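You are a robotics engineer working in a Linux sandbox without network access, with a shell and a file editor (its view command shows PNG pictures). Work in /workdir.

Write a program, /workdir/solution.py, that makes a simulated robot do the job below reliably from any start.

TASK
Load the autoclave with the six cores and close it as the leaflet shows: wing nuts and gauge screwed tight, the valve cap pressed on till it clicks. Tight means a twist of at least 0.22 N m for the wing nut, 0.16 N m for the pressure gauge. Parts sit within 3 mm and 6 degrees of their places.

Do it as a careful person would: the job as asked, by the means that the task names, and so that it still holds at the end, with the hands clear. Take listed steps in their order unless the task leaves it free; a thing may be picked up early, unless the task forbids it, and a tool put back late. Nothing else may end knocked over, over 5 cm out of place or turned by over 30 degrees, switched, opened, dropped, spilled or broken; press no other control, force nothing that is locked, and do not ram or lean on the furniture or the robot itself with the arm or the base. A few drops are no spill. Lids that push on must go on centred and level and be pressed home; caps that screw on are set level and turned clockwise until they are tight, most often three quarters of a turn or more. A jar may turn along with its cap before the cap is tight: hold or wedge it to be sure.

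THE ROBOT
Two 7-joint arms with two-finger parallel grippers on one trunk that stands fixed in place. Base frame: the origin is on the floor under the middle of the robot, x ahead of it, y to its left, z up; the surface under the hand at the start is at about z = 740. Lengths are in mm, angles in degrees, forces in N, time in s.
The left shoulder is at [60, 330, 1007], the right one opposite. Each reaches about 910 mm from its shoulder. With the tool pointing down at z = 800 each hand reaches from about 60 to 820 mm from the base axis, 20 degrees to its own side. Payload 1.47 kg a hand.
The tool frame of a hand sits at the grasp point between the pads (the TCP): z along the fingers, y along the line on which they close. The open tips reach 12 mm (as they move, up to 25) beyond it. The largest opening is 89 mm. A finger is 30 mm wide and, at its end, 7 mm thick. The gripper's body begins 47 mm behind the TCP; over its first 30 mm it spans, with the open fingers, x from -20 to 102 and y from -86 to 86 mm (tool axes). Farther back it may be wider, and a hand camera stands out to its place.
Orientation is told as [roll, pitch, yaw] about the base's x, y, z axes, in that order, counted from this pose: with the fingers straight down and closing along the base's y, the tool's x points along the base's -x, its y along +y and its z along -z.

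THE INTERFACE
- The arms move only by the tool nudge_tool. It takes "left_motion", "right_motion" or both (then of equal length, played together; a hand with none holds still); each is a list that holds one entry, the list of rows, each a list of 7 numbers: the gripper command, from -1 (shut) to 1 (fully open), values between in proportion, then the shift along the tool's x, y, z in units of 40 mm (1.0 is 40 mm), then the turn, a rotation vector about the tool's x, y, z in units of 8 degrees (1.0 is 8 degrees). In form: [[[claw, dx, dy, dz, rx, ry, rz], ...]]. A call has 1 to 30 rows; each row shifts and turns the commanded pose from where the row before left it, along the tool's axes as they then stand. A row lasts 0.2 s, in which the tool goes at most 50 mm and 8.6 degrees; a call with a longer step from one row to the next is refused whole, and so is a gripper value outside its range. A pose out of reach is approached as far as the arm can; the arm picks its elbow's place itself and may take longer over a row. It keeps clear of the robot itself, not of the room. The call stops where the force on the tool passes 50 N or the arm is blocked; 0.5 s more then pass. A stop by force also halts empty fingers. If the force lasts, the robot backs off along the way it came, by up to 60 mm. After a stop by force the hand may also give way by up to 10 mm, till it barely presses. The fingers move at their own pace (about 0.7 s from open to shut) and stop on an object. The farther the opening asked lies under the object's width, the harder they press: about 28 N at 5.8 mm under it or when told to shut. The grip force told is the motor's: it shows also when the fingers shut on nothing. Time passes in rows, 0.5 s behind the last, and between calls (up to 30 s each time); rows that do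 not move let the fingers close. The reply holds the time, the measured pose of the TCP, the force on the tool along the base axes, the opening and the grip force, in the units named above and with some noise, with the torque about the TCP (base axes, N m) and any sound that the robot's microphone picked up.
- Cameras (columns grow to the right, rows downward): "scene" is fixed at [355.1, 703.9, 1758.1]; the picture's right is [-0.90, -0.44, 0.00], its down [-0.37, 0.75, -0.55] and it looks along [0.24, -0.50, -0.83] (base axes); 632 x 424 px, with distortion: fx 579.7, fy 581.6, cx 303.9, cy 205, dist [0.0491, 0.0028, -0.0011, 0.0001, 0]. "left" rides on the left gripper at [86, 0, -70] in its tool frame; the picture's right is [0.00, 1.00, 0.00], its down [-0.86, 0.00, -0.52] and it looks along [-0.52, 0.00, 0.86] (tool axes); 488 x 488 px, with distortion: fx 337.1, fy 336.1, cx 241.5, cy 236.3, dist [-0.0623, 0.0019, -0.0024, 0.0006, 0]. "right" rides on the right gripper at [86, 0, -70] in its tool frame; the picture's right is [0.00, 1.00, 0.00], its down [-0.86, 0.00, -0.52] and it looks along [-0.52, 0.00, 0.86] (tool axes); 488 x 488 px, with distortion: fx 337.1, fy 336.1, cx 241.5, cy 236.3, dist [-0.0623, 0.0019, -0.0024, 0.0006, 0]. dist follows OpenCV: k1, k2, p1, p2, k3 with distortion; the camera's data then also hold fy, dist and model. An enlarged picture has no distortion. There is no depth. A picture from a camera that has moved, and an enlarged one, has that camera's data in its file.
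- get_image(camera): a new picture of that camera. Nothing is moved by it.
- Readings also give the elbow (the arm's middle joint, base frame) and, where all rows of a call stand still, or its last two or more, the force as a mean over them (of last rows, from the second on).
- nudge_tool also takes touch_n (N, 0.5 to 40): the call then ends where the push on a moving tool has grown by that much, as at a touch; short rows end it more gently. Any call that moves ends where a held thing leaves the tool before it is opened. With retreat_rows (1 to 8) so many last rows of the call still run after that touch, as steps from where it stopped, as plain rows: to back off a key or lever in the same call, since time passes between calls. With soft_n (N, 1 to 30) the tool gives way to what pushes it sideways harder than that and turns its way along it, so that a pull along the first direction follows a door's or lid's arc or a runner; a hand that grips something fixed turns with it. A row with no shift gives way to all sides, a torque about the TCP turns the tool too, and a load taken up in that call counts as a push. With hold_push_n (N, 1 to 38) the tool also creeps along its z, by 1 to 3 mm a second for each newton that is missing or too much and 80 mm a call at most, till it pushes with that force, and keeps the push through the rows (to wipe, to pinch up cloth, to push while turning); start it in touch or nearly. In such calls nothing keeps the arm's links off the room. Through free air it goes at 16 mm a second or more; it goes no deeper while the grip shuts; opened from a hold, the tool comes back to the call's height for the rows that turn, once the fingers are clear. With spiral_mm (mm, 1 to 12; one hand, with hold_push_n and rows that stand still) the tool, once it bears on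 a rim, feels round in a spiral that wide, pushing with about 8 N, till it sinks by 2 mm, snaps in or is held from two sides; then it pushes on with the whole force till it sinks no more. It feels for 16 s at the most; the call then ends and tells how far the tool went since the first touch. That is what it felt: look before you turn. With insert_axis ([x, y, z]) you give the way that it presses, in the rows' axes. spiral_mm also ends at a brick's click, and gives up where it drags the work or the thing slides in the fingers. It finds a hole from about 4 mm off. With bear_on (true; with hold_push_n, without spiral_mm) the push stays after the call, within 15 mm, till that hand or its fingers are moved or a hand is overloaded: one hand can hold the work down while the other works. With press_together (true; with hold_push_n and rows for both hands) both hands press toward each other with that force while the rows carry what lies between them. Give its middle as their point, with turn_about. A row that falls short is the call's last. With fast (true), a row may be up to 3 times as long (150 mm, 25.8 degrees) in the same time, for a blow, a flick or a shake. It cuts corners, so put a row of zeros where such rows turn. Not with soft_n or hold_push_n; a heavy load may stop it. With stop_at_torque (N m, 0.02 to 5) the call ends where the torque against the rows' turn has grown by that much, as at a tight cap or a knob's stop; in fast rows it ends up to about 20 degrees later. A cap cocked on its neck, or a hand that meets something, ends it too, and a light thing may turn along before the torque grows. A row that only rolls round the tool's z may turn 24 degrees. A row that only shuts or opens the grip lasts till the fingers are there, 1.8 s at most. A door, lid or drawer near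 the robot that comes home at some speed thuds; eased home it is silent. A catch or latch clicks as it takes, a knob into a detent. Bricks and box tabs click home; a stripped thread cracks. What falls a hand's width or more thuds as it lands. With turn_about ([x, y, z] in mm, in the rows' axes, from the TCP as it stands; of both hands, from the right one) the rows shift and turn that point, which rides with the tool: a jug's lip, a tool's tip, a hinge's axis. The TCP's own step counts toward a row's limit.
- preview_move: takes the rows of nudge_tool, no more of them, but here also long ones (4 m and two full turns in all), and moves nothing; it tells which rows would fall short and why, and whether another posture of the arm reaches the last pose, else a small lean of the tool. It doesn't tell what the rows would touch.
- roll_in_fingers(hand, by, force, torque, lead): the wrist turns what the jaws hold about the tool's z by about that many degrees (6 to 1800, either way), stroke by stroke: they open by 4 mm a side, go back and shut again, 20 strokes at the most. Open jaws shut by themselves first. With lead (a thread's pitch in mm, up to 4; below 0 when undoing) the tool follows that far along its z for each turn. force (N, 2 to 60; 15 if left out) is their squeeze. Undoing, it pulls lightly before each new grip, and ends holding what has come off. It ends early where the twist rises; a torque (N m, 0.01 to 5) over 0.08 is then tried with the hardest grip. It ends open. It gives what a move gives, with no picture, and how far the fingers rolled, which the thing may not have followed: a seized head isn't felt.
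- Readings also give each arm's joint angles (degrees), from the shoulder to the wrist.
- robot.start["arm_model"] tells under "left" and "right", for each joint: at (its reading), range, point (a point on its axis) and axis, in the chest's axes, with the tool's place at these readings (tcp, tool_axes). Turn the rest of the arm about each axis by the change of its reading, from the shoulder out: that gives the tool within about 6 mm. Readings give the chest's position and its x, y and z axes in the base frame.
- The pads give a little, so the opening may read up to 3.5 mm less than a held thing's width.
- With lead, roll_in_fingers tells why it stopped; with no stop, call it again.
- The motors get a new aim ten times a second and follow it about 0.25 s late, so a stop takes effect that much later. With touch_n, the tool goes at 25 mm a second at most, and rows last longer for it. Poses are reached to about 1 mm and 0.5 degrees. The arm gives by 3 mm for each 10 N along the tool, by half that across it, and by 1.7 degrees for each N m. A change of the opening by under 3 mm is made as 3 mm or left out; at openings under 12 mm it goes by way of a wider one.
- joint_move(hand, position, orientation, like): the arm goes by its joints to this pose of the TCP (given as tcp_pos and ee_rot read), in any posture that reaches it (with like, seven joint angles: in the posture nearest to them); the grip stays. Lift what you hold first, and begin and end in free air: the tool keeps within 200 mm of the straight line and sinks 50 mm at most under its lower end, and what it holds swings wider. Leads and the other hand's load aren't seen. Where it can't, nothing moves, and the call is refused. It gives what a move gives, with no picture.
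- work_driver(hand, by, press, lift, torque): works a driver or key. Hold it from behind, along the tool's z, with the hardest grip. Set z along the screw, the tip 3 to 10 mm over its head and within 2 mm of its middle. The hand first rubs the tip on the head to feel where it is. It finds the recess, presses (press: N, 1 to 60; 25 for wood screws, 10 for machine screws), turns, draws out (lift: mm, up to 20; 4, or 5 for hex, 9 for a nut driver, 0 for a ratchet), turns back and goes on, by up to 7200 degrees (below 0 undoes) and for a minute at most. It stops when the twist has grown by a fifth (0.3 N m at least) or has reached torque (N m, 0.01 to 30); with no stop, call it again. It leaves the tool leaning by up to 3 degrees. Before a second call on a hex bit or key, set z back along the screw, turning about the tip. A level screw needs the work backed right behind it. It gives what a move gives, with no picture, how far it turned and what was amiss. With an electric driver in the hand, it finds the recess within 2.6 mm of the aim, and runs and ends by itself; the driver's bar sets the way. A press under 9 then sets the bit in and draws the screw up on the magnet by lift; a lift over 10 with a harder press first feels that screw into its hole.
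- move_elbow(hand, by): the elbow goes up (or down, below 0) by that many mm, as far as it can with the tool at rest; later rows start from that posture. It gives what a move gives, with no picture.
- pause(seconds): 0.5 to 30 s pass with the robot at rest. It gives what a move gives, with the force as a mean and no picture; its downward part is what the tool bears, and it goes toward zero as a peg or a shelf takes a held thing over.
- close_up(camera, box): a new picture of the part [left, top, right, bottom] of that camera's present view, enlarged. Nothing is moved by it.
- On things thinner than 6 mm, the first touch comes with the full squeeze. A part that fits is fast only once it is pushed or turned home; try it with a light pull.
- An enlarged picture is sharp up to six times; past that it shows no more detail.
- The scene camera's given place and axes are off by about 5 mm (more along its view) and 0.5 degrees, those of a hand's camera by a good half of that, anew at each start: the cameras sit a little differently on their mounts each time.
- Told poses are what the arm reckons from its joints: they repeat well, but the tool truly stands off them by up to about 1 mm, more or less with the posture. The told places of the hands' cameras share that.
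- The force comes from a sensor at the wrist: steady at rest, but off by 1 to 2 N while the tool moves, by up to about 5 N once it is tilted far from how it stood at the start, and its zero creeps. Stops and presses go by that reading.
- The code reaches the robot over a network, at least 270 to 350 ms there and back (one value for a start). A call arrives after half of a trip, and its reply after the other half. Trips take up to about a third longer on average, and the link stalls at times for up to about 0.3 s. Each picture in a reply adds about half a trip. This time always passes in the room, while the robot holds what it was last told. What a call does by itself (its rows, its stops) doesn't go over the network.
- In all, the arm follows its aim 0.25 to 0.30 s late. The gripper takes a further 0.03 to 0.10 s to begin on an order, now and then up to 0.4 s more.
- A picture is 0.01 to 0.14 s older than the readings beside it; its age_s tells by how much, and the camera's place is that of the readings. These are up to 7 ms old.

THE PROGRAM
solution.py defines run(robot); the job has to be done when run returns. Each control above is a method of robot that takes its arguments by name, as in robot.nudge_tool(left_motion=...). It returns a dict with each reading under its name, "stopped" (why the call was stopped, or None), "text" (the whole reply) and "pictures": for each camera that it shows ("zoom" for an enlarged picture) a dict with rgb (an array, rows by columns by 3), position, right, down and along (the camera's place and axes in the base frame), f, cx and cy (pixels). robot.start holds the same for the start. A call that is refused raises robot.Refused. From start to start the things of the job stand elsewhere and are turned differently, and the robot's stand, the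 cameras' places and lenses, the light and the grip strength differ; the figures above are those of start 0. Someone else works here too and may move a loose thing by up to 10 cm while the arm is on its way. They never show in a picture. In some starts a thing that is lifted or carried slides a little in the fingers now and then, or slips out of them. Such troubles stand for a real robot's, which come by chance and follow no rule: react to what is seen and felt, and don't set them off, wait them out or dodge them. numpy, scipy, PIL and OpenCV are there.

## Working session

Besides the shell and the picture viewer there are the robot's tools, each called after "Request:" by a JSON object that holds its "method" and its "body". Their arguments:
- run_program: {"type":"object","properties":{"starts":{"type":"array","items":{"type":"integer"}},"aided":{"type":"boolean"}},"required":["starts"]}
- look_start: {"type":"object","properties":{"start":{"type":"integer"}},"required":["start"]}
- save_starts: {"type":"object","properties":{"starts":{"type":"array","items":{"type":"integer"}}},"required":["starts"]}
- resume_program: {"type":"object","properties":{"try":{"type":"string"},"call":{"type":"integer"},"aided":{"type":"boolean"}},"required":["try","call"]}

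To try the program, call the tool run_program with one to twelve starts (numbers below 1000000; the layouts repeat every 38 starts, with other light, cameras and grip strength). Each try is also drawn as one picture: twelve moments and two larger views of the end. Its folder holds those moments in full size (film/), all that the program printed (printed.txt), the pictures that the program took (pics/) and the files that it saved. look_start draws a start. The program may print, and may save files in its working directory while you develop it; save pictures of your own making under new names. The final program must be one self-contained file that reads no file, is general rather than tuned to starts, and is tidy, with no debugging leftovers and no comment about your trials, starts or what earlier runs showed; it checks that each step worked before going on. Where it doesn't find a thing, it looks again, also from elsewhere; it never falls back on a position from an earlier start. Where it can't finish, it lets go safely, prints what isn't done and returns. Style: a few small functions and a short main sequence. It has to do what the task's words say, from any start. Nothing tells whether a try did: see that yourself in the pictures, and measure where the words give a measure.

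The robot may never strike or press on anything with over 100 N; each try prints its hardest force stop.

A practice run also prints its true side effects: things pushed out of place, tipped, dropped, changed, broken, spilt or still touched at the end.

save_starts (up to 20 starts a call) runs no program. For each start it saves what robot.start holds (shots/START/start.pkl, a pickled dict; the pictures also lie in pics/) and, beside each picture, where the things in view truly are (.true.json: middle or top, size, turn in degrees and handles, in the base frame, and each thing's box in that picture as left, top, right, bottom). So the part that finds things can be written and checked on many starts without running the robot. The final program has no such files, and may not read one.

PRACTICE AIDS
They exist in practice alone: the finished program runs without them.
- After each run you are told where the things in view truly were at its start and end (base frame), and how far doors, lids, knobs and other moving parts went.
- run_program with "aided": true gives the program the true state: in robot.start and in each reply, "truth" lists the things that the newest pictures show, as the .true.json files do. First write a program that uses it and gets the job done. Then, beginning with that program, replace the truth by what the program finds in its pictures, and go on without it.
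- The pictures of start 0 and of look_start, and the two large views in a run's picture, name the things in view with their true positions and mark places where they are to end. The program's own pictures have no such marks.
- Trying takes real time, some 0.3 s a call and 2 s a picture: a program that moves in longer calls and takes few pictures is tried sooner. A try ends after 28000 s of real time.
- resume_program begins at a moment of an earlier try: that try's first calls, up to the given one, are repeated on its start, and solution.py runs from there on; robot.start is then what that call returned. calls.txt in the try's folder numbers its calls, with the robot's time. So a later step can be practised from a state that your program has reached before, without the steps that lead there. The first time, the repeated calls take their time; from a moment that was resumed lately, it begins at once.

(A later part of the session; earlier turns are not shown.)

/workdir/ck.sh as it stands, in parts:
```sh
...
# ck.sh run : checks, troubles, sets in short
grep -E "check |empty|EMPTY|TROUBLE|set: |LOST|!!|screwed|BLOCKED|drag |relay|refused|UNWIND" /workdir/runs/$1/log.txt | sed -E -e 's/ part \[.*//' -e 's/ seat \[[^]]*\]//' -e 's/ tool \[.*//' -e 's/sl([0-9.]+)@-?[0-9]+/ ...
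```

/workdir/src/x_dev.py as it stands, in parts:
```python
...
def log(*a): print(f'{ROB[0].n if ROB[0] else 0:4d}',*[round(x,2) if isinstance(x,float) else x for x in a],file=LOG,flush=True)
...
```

Request:
{"method": "run_program", "body": {"starts": [40,9,12,19]}}

```text
start 40: the program ran to its end; ended at 3284 s after 1579 calls; force stops 0; side effects: none; picture: runs/041_start40/film.png
truly, at the start (base frame, mm): lower carrier middle [596.0, 152.0, 779.0], turned -146.0 degrees; core shelf middle [356.0, 168.0, 754.0], turned 64.0 degrees; concrete core middle [462.0, 391.0, 752.0], turned 59.0 degrees; concrete core middle [473.0, 214.0, 752.0], turned 146.0 degrees; concrete core middle [383.0, -19.0, 752.0], turned 167.0 degrees; concrete core middle [378.0, 406.0, 752.0], turned 138.0 degrees; concrete core middle [444.0, 499.0, 752.0], turned 161.0 degrees; concrete core middle [387.0, 340.0, 752.0], turned 52.0 degrees; red seal middle [588.0, 337.0, 744.0], turned 45.0 degrees; autoclave lid middle [720.0, -217.0, 760.0], turned -86.0 degrees; thick washer middle [349.0, -211.0, 757.0], turned -88.0 degrees; thick washer middle [351.0, -261.0, 757.0], turned -88.0 degrees; thick washer middle [352.0, -311.0, 757.0], turned -88.0 degrees; thick washer middle [354.0, -361.0, 757.0], turned -88.0 degrees; wing nut middle [464.0, -118.0, 748.0], turned 138.0 degrees; wing nut middle [560.0, -250.0, 748.0], turned -58.0 degrees
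truly, at the end (base frame, mm): lower carrier middle [499.0, 9.0, 799.0], turned -91.0 degrees; core shelf middle [499.0, 8.0, 808.0], turned 150.0 degrees; concrete core middle [528.0, 8.0, 776.0], turned 34.0 degrees; concrete core middle [527.0, 9.0, 810.0], turned 117.0 degrees; concrete core middle [485.0, 32.0, 810.0], turned -61.0 degrees; concrete core middle [486.0, -16.0, 810.0], turned 172.0 degrees; concrete core middle [484.0, -16.0, 776.0], turned 19.0 degrees; concrete core middle [486.0, 33.0, 776.0], turned 130.0 degrees; red seal middle [498.0, 9.0, 844.0], turned -79.0 degrees; autoclave lid middle [497.0, 10.0, 868.0], turned -90.0 degrees; thick washer middle [544.0, -37.0, 856.0], turned 144.0 degrees; thick washer middle [452.0, -37.0, 856.0], turned -118.0 degrees; thick washer middle [451.0, 56.0, 856.0], turned 45.0 degrees; thick washer middle [544.0, 57.0, 856.0], turned 126.0 degrees; wing nut middle [545.0, 57.0, 870.0], turned -155.0 degrees; wing nut middle [545.0, -37.0, 870.0], turned -52.0 degrees
The autoclave is loaded and closed.

start 9: the program ran to its end; ended at 2950 s after 1470 calls; force stops 0; side effects: none; picture: runs/041_start9/film.png
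truly, at the start (base frame, mm): lower carrier middle [436.0, 203.0, 779.0], turned 179.0 degrees; core shelf middle [321.0, -5.0, 754.0], turned 164.0 degrees; concrete core middle [584.0, 223.0, 752.0], turned 48.0 degrees; concrete core middle [446.0, 351.0, 752.0], turned -87.0 degrees; concrete core middle [288.0, 115.0, 752.0], turned -85.0 degrees; concrete core middle [467.0, 298.0, 752.0], turned 38.0 degrees; concrete core middle [326.0, 346.0, 752.0], turned -58.0 degrees; concrete core middle [343.0, 117.0, 752.0], turned 101.0 degrees; red seal middle [627.0, 332.0, 744.0], turned 176.0 degrees; autoclave lid middle [640.0, -187.0, 760.0], turned -72.0 degrees; thick washer middle [345.0, -165.0, 757.0], turned -90.0 degrees; thick washer middle [345.0, -215.0, 757.0], turned -90.0 degrees; thick washer middle [345.0, -265.0, 757.0], turned -90.0 degrees; thick washer middle [345.0, -315.0, 757.0], turned -90.0 degrees; wing nut middle [288.0, -267.0, 748.0], turned 47.0 degrees; wing nut middle [444.0, -293.0, 748.0], turned 98.0 degrees
truly, at the end (base frame, mm): lower carrier middle [499.0, 9.0, 799.0], turned -90.0 degrees; core shelf middle [499.0, 9.0, 808.0], turned -89.0 degrees; concrete core middle [485.0, 34.0, 776.0], turned 133.0 degrees; concrete core middle [484.0, -14.0, 776.0], turned 124.0 degrees; concrete core middle [485.0, 33.0, 810.0], turned -170.0 degrees; concrete core middle [484.0, -16.0, 810.0], turned -113.0 degrees; concrete core middle [527.0, 10.0, 810.0], turned -162.0 degrees; concrete core middle [527.0, 9.0, 776.0], turned -127.0 degrees; red seal middle [498.0, 11.0, 844.0], turned -142.0 degrees; autoclave lid middle [497.0, 10.0, 868.0], turned -90.0 degrees; thick washer middle [452.0, -37.0, 856.0], turned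 66.0 degrees; thick washer middle [544.0, 57.0, 856.0], turned -5.0 degrees; thick washer middle [545.0, -37.0, 856.0], turned 145.0 degrees; wing nut middle [545.0, 57.0, 870.0], turned 53.0 degrees; wing nut middle [451.0, -37.0, 870.0], turned 93.0 degrees; wing nut middle [545.0, -37.0, 870.0], turned 143.0 degrees
The autoclave is loaded and closed.

start 12: the program ran to its end; ended at 3025 s after 1521 calls; force stops 0; side effects: none; picture: runs/041_start12/film.png
truly, at the start (base frame, mm): lower carrier middle [656.0, 174.0, 779.0], turned -7.0 degrees; core shelf middle [477.0, 250.0, 754.0], turned 116.0 degrees; concrete core middle [500.0, 381.0, 752.0], turned 27.0 degrees; concrete core middle [485.0, 145.0, 752.0], turned -154.0 degrees; concrete core middle [414.0, 94.0, 752.0], turned -132.0 degrees; concrete core middle [429.0, 422.0, 752.0], turned -124.0 degrees; concrete core middle [735.0, 18.0, 752.0], turned -101.0 degrees; concrete core middle [367.0, 286.0, 752.0], turned -55.0 degrees; red seal middle [647.0, 376.0, 744.0], turned 95.0 degrees; autoclave lid middle [713.0, -170.0, 760.0], turned 69.0 degrees; thick washer middle [375.0, -143.0, 757.0], turned -98.0 degrees; thick washer middle [368.0, -193.0, 757.0], turned -98.0 degrees; thick washer middle [361.0, -242.0, 757.0], turned -98.0 degrees; thick washer middle [354.0, -292.0, 757.0], turned -98.0 degrees; wing nut middle [655.0, 63.0, 748.0], turned 30.0 degrees; wing nut middle [582.0, -177.0, 748.0], turned 77.0 degrees
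truly, at the end (base frame, mm): lower carrier middle [548.0, 10.0, 799.0], turned 30.0 degrees; core shelf middle [549.0, 9.0, 808.0], turned -92.0 degrees; concrete core middle [535.0, -15.0, 776.0], turned -128.0 degrees; concrete core middle [576.0, 11.0, 776.0], turned -82.0 degrees; concrete core middle [533.0, 34.0, 776.0], turned -45.0 degrees; concrete core middle [577.0, 8.0, 810.0], turned -82.0 degrees; concrete core middle [534.0, -13.0, 810.0], turned -153.0 degrees; concrete core middle [535.0, 34.0, 810.0], turned 147.0 degrees; red seal middle [548.0, 10.0, 844.0], turned 161.0 degrees; autoclave lid middle [549.0, 10.0, 868.0], turned -90.0 degrees; thick washer middle [595.0, -37.0, 856.0], turned 99.0 degrees; thick washer middle [594.0, 57.0, 856.0], turned 117.0 degrees; thick washer middle [502.0, -38.0, 856.0], turned -85.0 degrees; wing nut middle [501.0, 57.0, 870.0], turned 72.0 degrees; wing nut middle [595.0, 57.0, 870.0], turned 156.0 degrees; wing nut middle [501.0, -37.0, 870.0], turned 0.0 degrees
The autoclave is loaded and closed.

start 19: the program ran to its end; ended at 913 s after 511 calls; force stops 0; side effects: none; picture: runs/041_start19/film.png
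truly, at the start (base frame, mm): lower carrier middle [521.0, 232.0, 779.0], turned -91.0 degrees; core shelf middle [524.0, 425.0, 754.0], turned -180.0 degrees; concrete core middle [621.0, 208.0, 752.0], turned 20.0 degrees; concrete core middle [670.0, 271.0, 752.0], turned 147.0 degrees; concrete core middle [511.0, -74.0, 752.0], turned -101.0 degrees; concrete core middle [647.0, 335.0, 752.0], turned -92.0 degrees; concrete core middle [457.0, 117.0, 752.0], turned -38.0 degrees; concrete core middle [575.0, 84.0, 752.0], turned -102.0 degrees; red seal middle [746.0, 406.0, 744.0], turned -174.0 degrees; autoclave lid middle [678.0, -235.0, 760.0], turned 65.0 degrees; thick washer middle [495.0, -215.0, 757.0], turned -90.0 degrees; thick washer middle [495.0, -265.0, 757.0], turned -90.0 degrees; thick washer middle [495.0, -315.0, 757.0], turned -90.0 degrees; thick washer middle [495.0, -365.0, 757.0], turned -90.0 degrees; wing nut middle [552.0, -328.0, 756.0], turned 93.0 degrees; wing nut middle [430.0, -302.0, 748.0], turned 160.0 degrees
truly, at the end (base frame, mm): lower carrier middle [648.0, -39.0, 799.0], turned 30.0 degrees; core shelf middle [649.0, -40.0, 808.0], turned 148.0 degrees; concrete core middle [677.0, -40.0, 776.0], turned -9.0 degrees; concrete core middle [634.0, -64.0, 810.0], turned -178.0 degrees; concrete core middle [635.0, -64.0, 776.0], turned 118.0 degrees; concrete core middle [636.0, -16.0, 810.0], turned -174.0 degrees; concrete core middle [677.0, -41.0, 810.0], turned -73.0 degrees; concrete core middle [634.0, -15.0, 776.0], turned 57.0 degrees; red seal middle [648.0, -40.0, 844.0], turned -157.0 degrees; autoclave lid middle [649.0, -40.0, 868.0], turned -90.0 degrees; thick washer middle [495.0, -215.0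, 757.0], turned -90.0 degrees; thick washer middle [695.0, 7.0, 856.0], turned -77.0 degrees; thick washer middle [495.0, -315.0, 757.0], turned -90.0 degrees; thick washer middle [495.0, -365.0, 757.0], turned -90.0 degrees; wing nut middle [430.0, -302.0, 748.0], turned 160.0 degrees; wing nut middle [806.0, -271.0, 748.0], turned 146.0 degrees
Not done: seal, lid and washers; wing nuts; gauge; valve cap (the hand's move was cut short).
```

```bash
cd /workdir; cat > tr.sh <<'EOF'
#!/bin/bash
# tr.sh run : only the unusual things of a run
echo "== $1"; grep -E "TROUBLE|LOST|!!|BLOCKED|drag |relay|refused|UNWIND|coaxed|check |set: |nothing" /workdir/runs/$1/log.txt | sed -E -e 's/ part \[.*//' -e 's/ seat \[[^]]*\]//' -e 's/ tool \[.*//' -e 's/sl([0-9.]+)@-?[0-9]+/sl\1/' -e 's/(UNWIND).*/\1/' -e 's/err \[.*T \[[^]]*\]//' -e 's/relay \[([0-9.-]+) ([0-9.-]+) [0-9.]+ (sl[0-9]+).*/relay \1 \2 \3/' -e 's/!! stopped in row.*//' -e 's/ hx[-0-9.]+//' | awk '{ if ($2=="set:") {n++; g=g" "$6; next} if (n>1) printf "  tries:%s\n",g; n=0; g=""; if ($2=="check" && $NF>=0.66) next; if (NF>1) {$1=$1; print substr($0,1,'${2:-150}')} }'
EOF
chmod +x tr.sh; ./tr.sh 041_start19 330 | tail -22; for s in 40 9 12; do ./tr.sh 041_start$s; done
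```

```text
== 041_start19
  tries: 17.2 17.2 3.3
491 BLOCKED [ 20.7 66.5 17.1 17.5 -7.2 94.5 101.7] left [692.7 17.6 951.3 sl171.1] clock: 886.0 left hand out of reach, approached as far as the arm can: row 2 (row 2: the arm is stretched; short by 1.0 mm and 4.0 degrees)
491 TROUBLE the hand's move was cut short
495 BLOCKED [ 20.2 61.2 16.8 20.4 -6.5 96.6 100.6] left [682.0 22.2 991.9 sl171.3] clock: 891.4 left hand out of reach, approached as far as the arm can: row 2 (row 2: the arm is stretched; short by 1.0 mm and 6.0 degrees)
495 TROUBLE the hand's move was cut short
499 BLOCKED [19.5 52.1 12.8 30.7 -2.3 95.3 98.9] left [667.5 29.6 1027.7 sl171.8] clock: 896.3 left hand out of reach, approached as far as the arm can: row 2 (row 2: the arm is stretched; short by 1.0 mm and 6.0 degrees)
499 TROUBLE the hand's move was cut short
503 BLOCKED [ 21.3 55.2 11.2 20.9 -2.1 102.2 97.7] left [658.3 33.6 1047.7 sl172.5] clock: 901.3 left hand out of reach, approached as far as the arm can: row 2 (row 2: the arm is stretched; short by 1.0 mm and 6.0 degrees)
503 TROUBLE the hand's move was cut short
507 BLOCKED [ 21.1 51.6 11. 21.1 -1.8 105.5 96.6] left [642.2 42.3 1083.8 sl172.7] clock: 906.3 left hand out of reach, approached as far as the arm can: row 2 (row 2: the arm is stretched; short by 2.0 mm and 6.0 degrees)
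507 TROUBLE the hand's move was cut short
510 LOST the hand's move was cut short
== 041_start40
160 coaxed left [525.4 9.7 814.1 sl171.0] clock: 281.9
165 coaxed left [523.6 8.3 814.0 sl171.4] clock: 292.0
170 coaxed left [524.5 8.2 814.1 sl171.0] clock: 302.3
180 check core [30.1 -2.1 -75.4 sl0.2] 0.6
183 inspect core [526.4 10.22 776.29] nothing
  tries: 23.4 23.1 23.2
229 TROUBLE the core does not go down
241 check core [29.7 -2.3 -74.9 sl0.1] 0.6
  tries: 48.2 50.1 0.7
787 plan wing nut left cost 0.0 of 24 relay 330.0 -65.0 sl90
817 plan wing nut right cost 2.64 of 44 relay 330.0 -65.0 sl0
838 UNWIND
1004 plan wing nut right cost 2.34 of 83 relay 510.0 -485.0 sl0
1030 UNWIND
1120 UNWIND
1122 refused [330.0 -480.0 1020.0 sl180.0] [ 30.3 -1.5 -47.8 138.6 -85.8 -39.6 51.8] it found no way there; nothing moved
1123 refused [450.0 -330.0 1100.0 sl180.0] [ 30.3 -1.5 -47.8 138.6 -85.8 -39.6 51.8] it found no way there; nothing moved
1124 refused [330.0 -480.0 1020.0 sl180.0] [ 30.3 -1.5 -47.8 138.6 -85.8 -39.6 51.8] it found no way there; nothing moved
1125 refused [450.0 -330.0 1100.0 sl180.0] [ 30.3 -1.5 -47.8 138.6 -85.8 -39.6 51.8] it found no way there; nothing moved
1126 refused [330.0 -480.0 1020.0 sl180.0] [ 30.3 -1.5 -47.8 138.6 -85.8 -39.6 51.8] it found no way there; nothing moved
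1127 refused [450.0 -330.0 1100.0 sl180.0] [ 30.3 -1.5 -47.8 138.6 -85.8 -39.6 51.8] it found no way there; nothing moved
1128 refused [330.0 -480.0 1020.0 sl180.0] [ 30.3 -1.5 -47.8 138.6 -85.8 -39.6 51.8] it found no way there; nothing moved
1129 refused [600.0 -330.0 1100.0 sl180.0] [ 30.3 -1.5 -47.8 138.6 -85.8 -39.6 51.8] it found no way there; nothing moved
1131 BLOCKED [-161.3 -48.8 160.7 53.2 -175.5 -94.8 147.3] right [520.4 -276.5 961.8 sl162.1] clock: 2266.7 right hand out of reach, approached as far 
1133 UNWIND
1135 refused [330.0 -480.0 1020.0 sl180.0] [-161.2 -48.5 160.4 53.4 -175.3 -95. 147.2] it found no way there; nothing moved
1137 refused [450.0 -330.0 1100.0 sl180.0] [-161.2 -48.6 160.4 53.2 -175.3 -95.2 147.1] it found no way there; nothing moved
1139 refused [330.0 -480.0 1020.0 sl180.0] [-161.1 -48.1 160.2 53.8 -175.3 -95.1 147.1] it found no way there; nothing moved
1141 refused [450.0 -330.0 1100.0 sl180.0] [-161.2 -47.6 160.2 54. -175. -94.9 146.8] it found no way there; nothing moved
1143 refused [330.0 -480.0 1020.0 sl180.0] [-160.7 -47. 159.9 54.8 -175.2 -94.4 147. ] it found no way there; nothing moved
1145 refused [450.0 -330.0 1100.0 sl180.0] [-160.7 -47.1 159.7 54.4 -175.1 -94.8 146.9] it found no way there; nothing moved
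1147 refused [330.0 -480.0 1020.0 sl180.0] [-160.6 -46.6 159.5 54.8 -175.1 -94.9 146.8] it found no way there; nothing moved
1149 refused [600.0 -330.0 1100.0 sl180.0] [-160.4 -46.4 159.3 54.9 -175. -95.1 146.8] it found no way there; nothing moved
1155 TROUBLE the hand's move was cut short
1158 UNWIND
1169 check wing nut [46.0 -46.2 16.6 sl0.3] 0.3
1175 plan wing nut left cost 3.61 of 28 relay 540.0 -245.0 sl0
1187 BLOCKED [ 46.3 73.3 25.4 22.5 -28.8 77.7 -88.3] left [545.9 -249.0 861.8 sl170.4] clock: 2372.8 left hand out of reach, approached as far as the 
1193 TROUBLE the hand's move was cut short
1197 BLOCKED [ 47.7 83.9 -2.5 -3.2 3.1 90.5 -92.9] left [551.4 -216.8 885.7 sl171.2] clock: 2396.7 left hand out of reach, approached as far as the ar
1197 TROUBLE the hand's move was cut short
1208 check wing nut [47.8 -49.2 26.1 sl0.1] 0.3
1216 plan wing nut right cost 3.97 of 28 relay 525.0 -500.0 sl0
  tries: 0.5 0.6
1574 !! heard: snap
== 041_start9
  tries: 2.0 2.6 0.6
408 UNWIND
461 !! heard: thud
461 BLOCKED [ -9.3 28.2 43.2 94.7 -21.4 65.1 91.1] right [578.4 -78.9 924.5 sl179.4] clock: 826.5 heard: thud stopped in row 7 (right hand): the held 
462 TROUBLE the hand's move was cut short
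474 check lid [0.6 0.5 -8.5 sl0.1] 0.28
  tries: 16.3 17.3 19.1 17.9 7.0
  tries: 16.7 7.4
679 check washer [-46.8 -46.8 14.1 sl2.7] 0.65
  tries: 15.4 8.9
763 UNWIND
  tries: 6.9 7.9 7.6 8.1 1.6
868 UNWIND
  tries: 4.5 6.6 0.5
1013 plan wing nut right cost 0.9 of 117 relay 525.0 -455.0 sl0
  tries: 1.5 2.1
1065 check wing nut [46.4 -46.6 27.3 sl0.2] 0.64
  tries: 4.3 2.0
1381 BLOCKED [ 27.8 17.1 30.1 115.2 -24. 49.4 -93.3] left [377.8 -88.4 871.8 sl170.0] clock: 2775.6 stopped in row 5 (left hand): the held thing left 
1382 TROUBLE the hand's move was cut short
1393 check valve cap [-0.2 -33.4 24.0 sl0.1] 0.13
1416 UNWIND
1418 refused [330.0 480.0 1020.0 sl180.0] [-84.2 -15.1 145.9 110.7 -64.1 54.7 110.9] it found no way there; nothing moved
1419 refused [450.0 330.0 1100.0 sl180.0] [-84.2 -15.1 145.9 110.7 -64.1 54.7 110.9] it found no way there; nothing moved
1420 refused [330.0 480.0 1020.0 sl180.0] [-84.2 -15.1 145.9 110.7 -64.1 54.7 110.9] it found no way there; nothing moved
1421 refused [450.0 330.0 1100.0 sl180.0] [-84.2 -15.1 145.9 110.7 -64.1 54.7 110.9] it found no way there; nothing moved
1422 refused [330.0 480.0 1020.0 sl180.0] [-84.2 -15.1 145.9 110.7 -64.1 54.7 110.9] it found no way there; nothing moved
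  tries: 12.0 12.4 0.6
1465 !! heard: snap
== 041_start12
292 !! heard: thud
292 BLOCKED [22.3 23.4 6.5 94.2 -2.7 63.1 27.4] left [570.7 61.3 918.2 sl179.4] clock: 515.5 heard: thud stopped in row 17 (left hand): the held thing
293 TROUBLE the hand's move was cut short
304 check core [28.5 -1.4 -52.3 sl0.0] 0.51
  tries: 3.0 3.3 0.3
  tries: 16.3 17.1 4.7
  tries: 16.7 18.6 4.9
  tries: 17.4 17.4 18.5 5.9
818 drag wing nut 2.01 left [650.9 64.3 784.9 sl155.0] [45.96 38.57 0. ]
824 TROUBLE the wing nut lies where no hand can take it
835 check wing nut [-44.9 49.6 28.0 sl0.2] 0.22
846 drag wing nut 2.28 left [653.4 65.5 784.2 sl155.0] [45.96 38.57 0. ]
851 TROUBLE the wing nut lies where no hand can take it
862 check wing nut [-45.5 43.8 27.4 sl0.2] 0.25
870 plan wing nut left cost 0.6 of 1 relay 525.0 220.0 sl90
898 plan wing nut right cost 0.9 of 45 relay 525.0 205.0 sl90
927 plan wing nut left cost 2.88 of 24 relay 390.0 55.0 sl0
948 UNWIND
  tries: 5.6 6.8 -0.1
1135 UNWIND
  tries: 4.5 5.0 -0.2
  tries: 4.3 0.1
1516 !! heard: snap
```

```bash
cd /workdir; ls src; wc -l src/*.py; cat mk.sh
```

```text
a_head.py
b_arm.py
c_view.py
d_fit.py
e_parts.py
f_room.py
g_find.py
h_handle.py
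i_steps.py
x1.py
x2.py
x3.py
x4.py
x5.py
x6.py
x7.py
x_base.py
x_dev.py
x_exp.py
y1.py
y10.py
y11.py
y12.py
y13.py
y2.py
y3.py
y4.py
y5.py
y6.py
y7.py
y8.py
y9.py
    76 src/a_head.py
   145 src/b_arm.py
    88 src/c_view.py
   148 src/d_fit.py
   125 src/e_parts.py
   123 src/f_room.py
   156 src/g_find.py
   301 src/h_handle.py
   218 src/i_steps.py
    21 src/x1.py
    19 src/x2.py
    19 src/x3.py
    21 src/x4.py
    23 src/x5.py
    10 src/x6.py
    32 src/x7.py
    59 src/x_base.py
    39 src/x_dev.py
    45 src/x_exp.py
    13 src/y1.py
    14 src/y10.py
    46 src/y11.py
    18 src/y12.py
    14 src/y13.py
    11 src/y2.py
    20 src/y3.py
    40 src/y4.py
    51 src/y5.py
    51 src/y6.py
     9 src/y7.py
    13 src/y8.py
     5 src/y9.py
  1973 total
#!/bin/bash
# mk.sh yN : core + dev helpers + main yN
cd /workdir; cat src/[a-w]_*.py src/x_dev.py src/$1.py > solution.py; cat src/[a-w]_*.py > core.py; python3 -m py_compile solution.py
```

```bash
cd /workdir; cat src/a_head.py src/b_arm.py
```

```text
"""Loads the bench autoclave and closes it, in the order of its leaflet."""
from collections import namedtuple
from itertools import product

import cv2
import numpy as np
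from scipy.spatial import ConvexHull
from scipy.spatial.transform import Rotation

UP = np.array([0.0, 0.0, 1.0])
TABLE = 740.0


class Trouble(Exception):
    """A step went wrong in a way that another attempt may mend."""


class Lost(Exception):
    """The job can't be finished."""


# ---------------------------------------------------------------- poses (4 x 4 matrices, mm and degrees)

def turn(vector):
    return Rotation.from_rotvec(np.asarray(vector, float), degrees=True).as_matrix()


def pose(at=(0, 0, 0), axes=np.eye(3)):
    matrix = np.eye(4)
    matrix[:3, :3], matrix[:3, 3] = axes, at
    return matrix


def spin(degrees):
    return pose(axes=turn([0, 0, degrees]))


def raised(frame, by):
    return pose([0, 0, by]) @ frame


def inverse(frame):
    return pose(-frame[:3, :3].T @ frame[:3, 3], frame[:3, :3].T)


def apply(frame, points):
    return np.asarray(points, float) @ frame[:3, :3].T + frame[:3, 3]


def heading(vector):
    return np.degrees(np.arctan2(vector[1], vector[0]))


def polar(radius, degrees, z=0.0):
    angle = np.radians(degrees)
    return np.stack(np.broadcast_arrays(radius * np.cos(angle), radius * np.sin(angle), z), -1)


def wrap(degrees, period=360):
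    return (degrees + period / 2) % period - period / 2


def slant(frame):
    """Angle between the frame's z axis and the upright."""
    return np.degrees(np.arccos(np.clip(frame[2, 2], -1, 1)))


def apart(a, b):
    """Distance in plan between two frames."""
    return np.linalg.norm(a[:2, 3] - b[:2, 3])


def pointing(yaw, tilt=0.0):
    """Tool axes with the fingers down; a positive tilt lifts the camera's side."""
    return turn([0, 0, yaw]) @ turn([0, tilt, 0]) @ np.diag([-1.0, 1.0, -1.0])


# ---------------------------------------------------------------- arms

def tip_reach(width):
    """How far the finger tips stand beyond the TCP at this opening."""
    return np.sqrt(55 ** 2 - ((width - 17) / 2) ** 2) - 30.4


class Arm:
    def __init__(self, robot, name):
        self.robot, self.name = robot, name
        self.model = {key: np.array(value, float) for key, value in robot.start["arm_model"][name].items()}
        self.chest = np.array(robot.start["chest position"])
        self.shoulder = self.chest + self.model["point"][0]
        self.side = np.sign(self.shoulder[1])
        self.home = pose([330, 480 * self.side, 1020], pointing(180 + 30 * self.side))
        self.opening, self.mount, self.tint, self.heard = 89.0, np.eye(4), None, ""
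        self.read(robot.start)
        self.aim = self.pose

    def read(self, reply):
        angles = Rotation.from_euler("xyz", reply[self.name + "_ee_rot"], degrees=True)
        self.pose = pose(reply[self.name + "_tcp_pos"], angles.as_matrix() @ pointing(0))
        self.width = reply[self.name + "_gripper_width"]
        self.force = np.array(reply.get(self.name + "_mean force", reply[self.name + "_force"]))
        self.torque = np.array(reply[self.name + "_torque"])
        self.joints = np.array(reply[self.name + "_joint angles"])
        self.stopped, self.text = reply["stopped"], reply["text"]
        self.heard += " ".join(line for line in self.text.splitlines() if line.startswith("heard"))

    def forward(self, joints):
        """Joint axes, joint places, tool axes and TCP for a batch of postures."""
        m, count = self.model, len(joints)
        rot, shift, axes, points = np.tile(np.eye(3), (count, 1, 1)), np.tile(self.chest, (count, 1)), [], []
        for j in range(7):
            axes.append(rot @ m["axis"][j])
            points.append(rot @ m["point"][j] + shift)
            rot = rot @ turn(np.outer(joints[:, j] - m["at"][j], m["axis"][j]))
            shift = points[-1] - rot @ m["point"][j]
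        return np.stack(axes, 1), np.stack(points, 1), rot @ m["tool_axes"].T, rot @ m["tcp"] + shift

    def solve(self, frames, seed=None):
        """Elbow-up postures for a batch of tool poses, and how comfortable they are (below 0: out of reach)."""
        frames = np.reshape(frames, (-1, 4, 4))
        side, (low, high) = np.sign(self.model["axis"][0, 2]), self.model["range"].T
        bearing = heading((frames[:, :3, 3] - 200 * frames[:, :3, 2] - self.shoulder).T)
        yaw = heading(frames[:, :3, 1].T) - 90
        joints = np.tile([0.0, 20, 0, 100, 0, 60, 0], (len(frames), 1))
        joints[:, 0], joints[:, 6] = side * bearing, side * wrap(180 - yaw + bearing)
        if seed is not None:
            joints[:] = seed
        weight = np.array([1, 1, 0.15, 1, 1, 1, 1.0])
        for _ in range(30):
            axes, points, rot, tcp = self.forward(joints)
            miss = np.hstack([frames[:, :3, 3] - tcp,
                              300 * Rotation.from_matrix(frames[:, :3, :3] @ rot.transpose(0, 2, 1)).as_rotvec()])
            jac = np.concatenate([np.cross(axes, tcp[:, None] - points), 300 * axes], 2) * weight[:, None]
            step = jac @ np.linalg.solve(jac.transpose(0, 2, 1) @ jac + 60 * np.eye(6), miss[..., None])
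            step = np.degrees(step[..., 0]) * weight
            joints = np.clip(joints + step / np.maximum(1, np.abs(step).max(1, keepdims=True) / 20), low, high)
        ease = np.column_stack([np.minimum(joints - low, high - joints) - [15, 10, 15, 5, 30, 10, 25],
                                2.5 * (joints[:, 3] - 32), 60 - np.abs(joints[:, 2]), 2 * (joints[:, 5] - 22)]).min(1)
        return joints, np.where(np.linalg.norm(miss, axis=1) < 1.5, ease, -99)

    def drawn_in(self, frames):
        """The poses, each drawn toward the shoulder as far as it takes to keep the elbow bent."""
        frames = np.array(frames)
        for _ in range(12):
            far = self.solve(frames)[0][:, 3] < 22
            if not far.any():
                break
            frames[far, :2, 3] += 0.008 * (self.shoulder[:2] - frames[far, :2, 3])
        return frames

    def travel(self, frame):
        """A free move by the joints, high over everything; tells whether there was a way."""
        if self.aim[2, 3] < 990:
            self.move(raised(self.aim, 1010 - self.aim[2, 3]))
        angles = Rotation.from_matrix(frame[:3, :3] @ pointing(0)).as_euler("xyz", degrees=True)
        try:
            self.read(self.robot.joint_move(hand=self.name, position=frame[:3, 3].tolist(), orientation=angles.tolist(),
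                                            like=self.solve(frame)[0][0].tolist()))
        except self.robot.Refused as refusal:  #D
            log("refused", desc(frame), self.joints, refusal)  #D
            return False  #D
        except self.robot.Refused:
            return False
        self.aim = self.pose if self.stopped else frame
        return not self.stopped

    def unwind(self):
        """Brings the arm back to an elbow-up posture, if it has left that."""
        if abs(self.joints[2]) > 50:
            before = self.joints  #D
            self.read(self.robot.move_elbow(hand=self.name, by=200))
            log("ELBOW", before, self.joints, self.pose[:3, 3] - self.aim[:3, 3], self.stopped)  #D
            self.aim = self.pose
        if np.abs(self.joints - self.solve(self.pose)[0][0]).max() > 75:
            log("UNWIND", self.joints, self.solve(self.pose))  #D
            self.park()

    def arc(self, goal):
        """Poses from here to the goal round the shoulder, such that the wrist never winds past its stop."""
        ends = []
        for frame in (self.aim, goal):
            offset = frame[:3, 3] - self.shoulder
            yaw = heading(frame[:3, 1]) - 90
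            lean = Rotation.from_matrix(pointing(yaw).T @ frame[:3, :3]).as_rotvec(degrees=True)
            wrist = (yaw - heading(offset - 200 * frame[:3, 2])) % 360
            ends.append([np.hypot(*offset[:2]), heading(offset), offset[2], heading(offset - 200 * frame[:3, 2]) + wrist, *lean])
        change = np.subtract(ends[1], ends[0])
        count = max(np.linalg.norm(goal[:3, 3] - self.aim[:3, 3]) / 30, np.linalg.norm(change[3:]) / 7.5)
        return np.array([pose(self.shoulder + polar(*row[:3]), pointing(row[3]) @ turn(row[4:]))
                         for row in np.linspace(*ends, int(count) + 2)])

    def move(self, *frames, step=40, twist=8, rest=0, **options):
        """Straight moves through the given poses; tells whether something stopped them."""
        rows = []
        for frame in frames:
            change = Rotation.from_matrix(self.aim[:3, :3].T @ frame[:3, :3]).as_rotvec(degrees=True)
            way = self.aim[:3, :3].T @ (frame[:3, 3] - self.aim[:3, 3])
            count = max(1, int(np.ceil(max(np.linalg.norm(way) / step, np.linalg.norm(change) / twist))))
            rows += [[*(turn(-change * i / count) @ way / count / 40), *(change / count / 8)] for i in range(count)]
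            self.aim = frame
        rows = [[float(x) for x in (self.opening / 44.5 - 1, *row)] for row in rows + [np.zeros(6)] * rest]
        for first in range(0, len(rows), 30):
            self.read(self.robot.nudge_tool(**{self.name + "_motion": [rows[first:first + 30]]}, **options))
            if self.stopped:
                break
        cut = bool(self.stopped) or "out of reach" in self.text and np.abs(self.pose - self.aim).max() > 4
        if cut:
            self.aim = self.pose
        return cut

    def park(self):
        """Takes the hand out to its own side, by way of another place if there is no straight way."""
        for x, yaw in ((450, 180), (450, 100), (450, 260), (600, 180)):
            if self.travel(self.home):
                return
            self.travel(pose([x, 330 * self.side, 1100], pointing(yaw)))
        self.move(*self.arc(self.home))

    def grip(self, opening):
        self.opening = float(np.clip(opening, 0, 89))
        self.move(rest=1)
```

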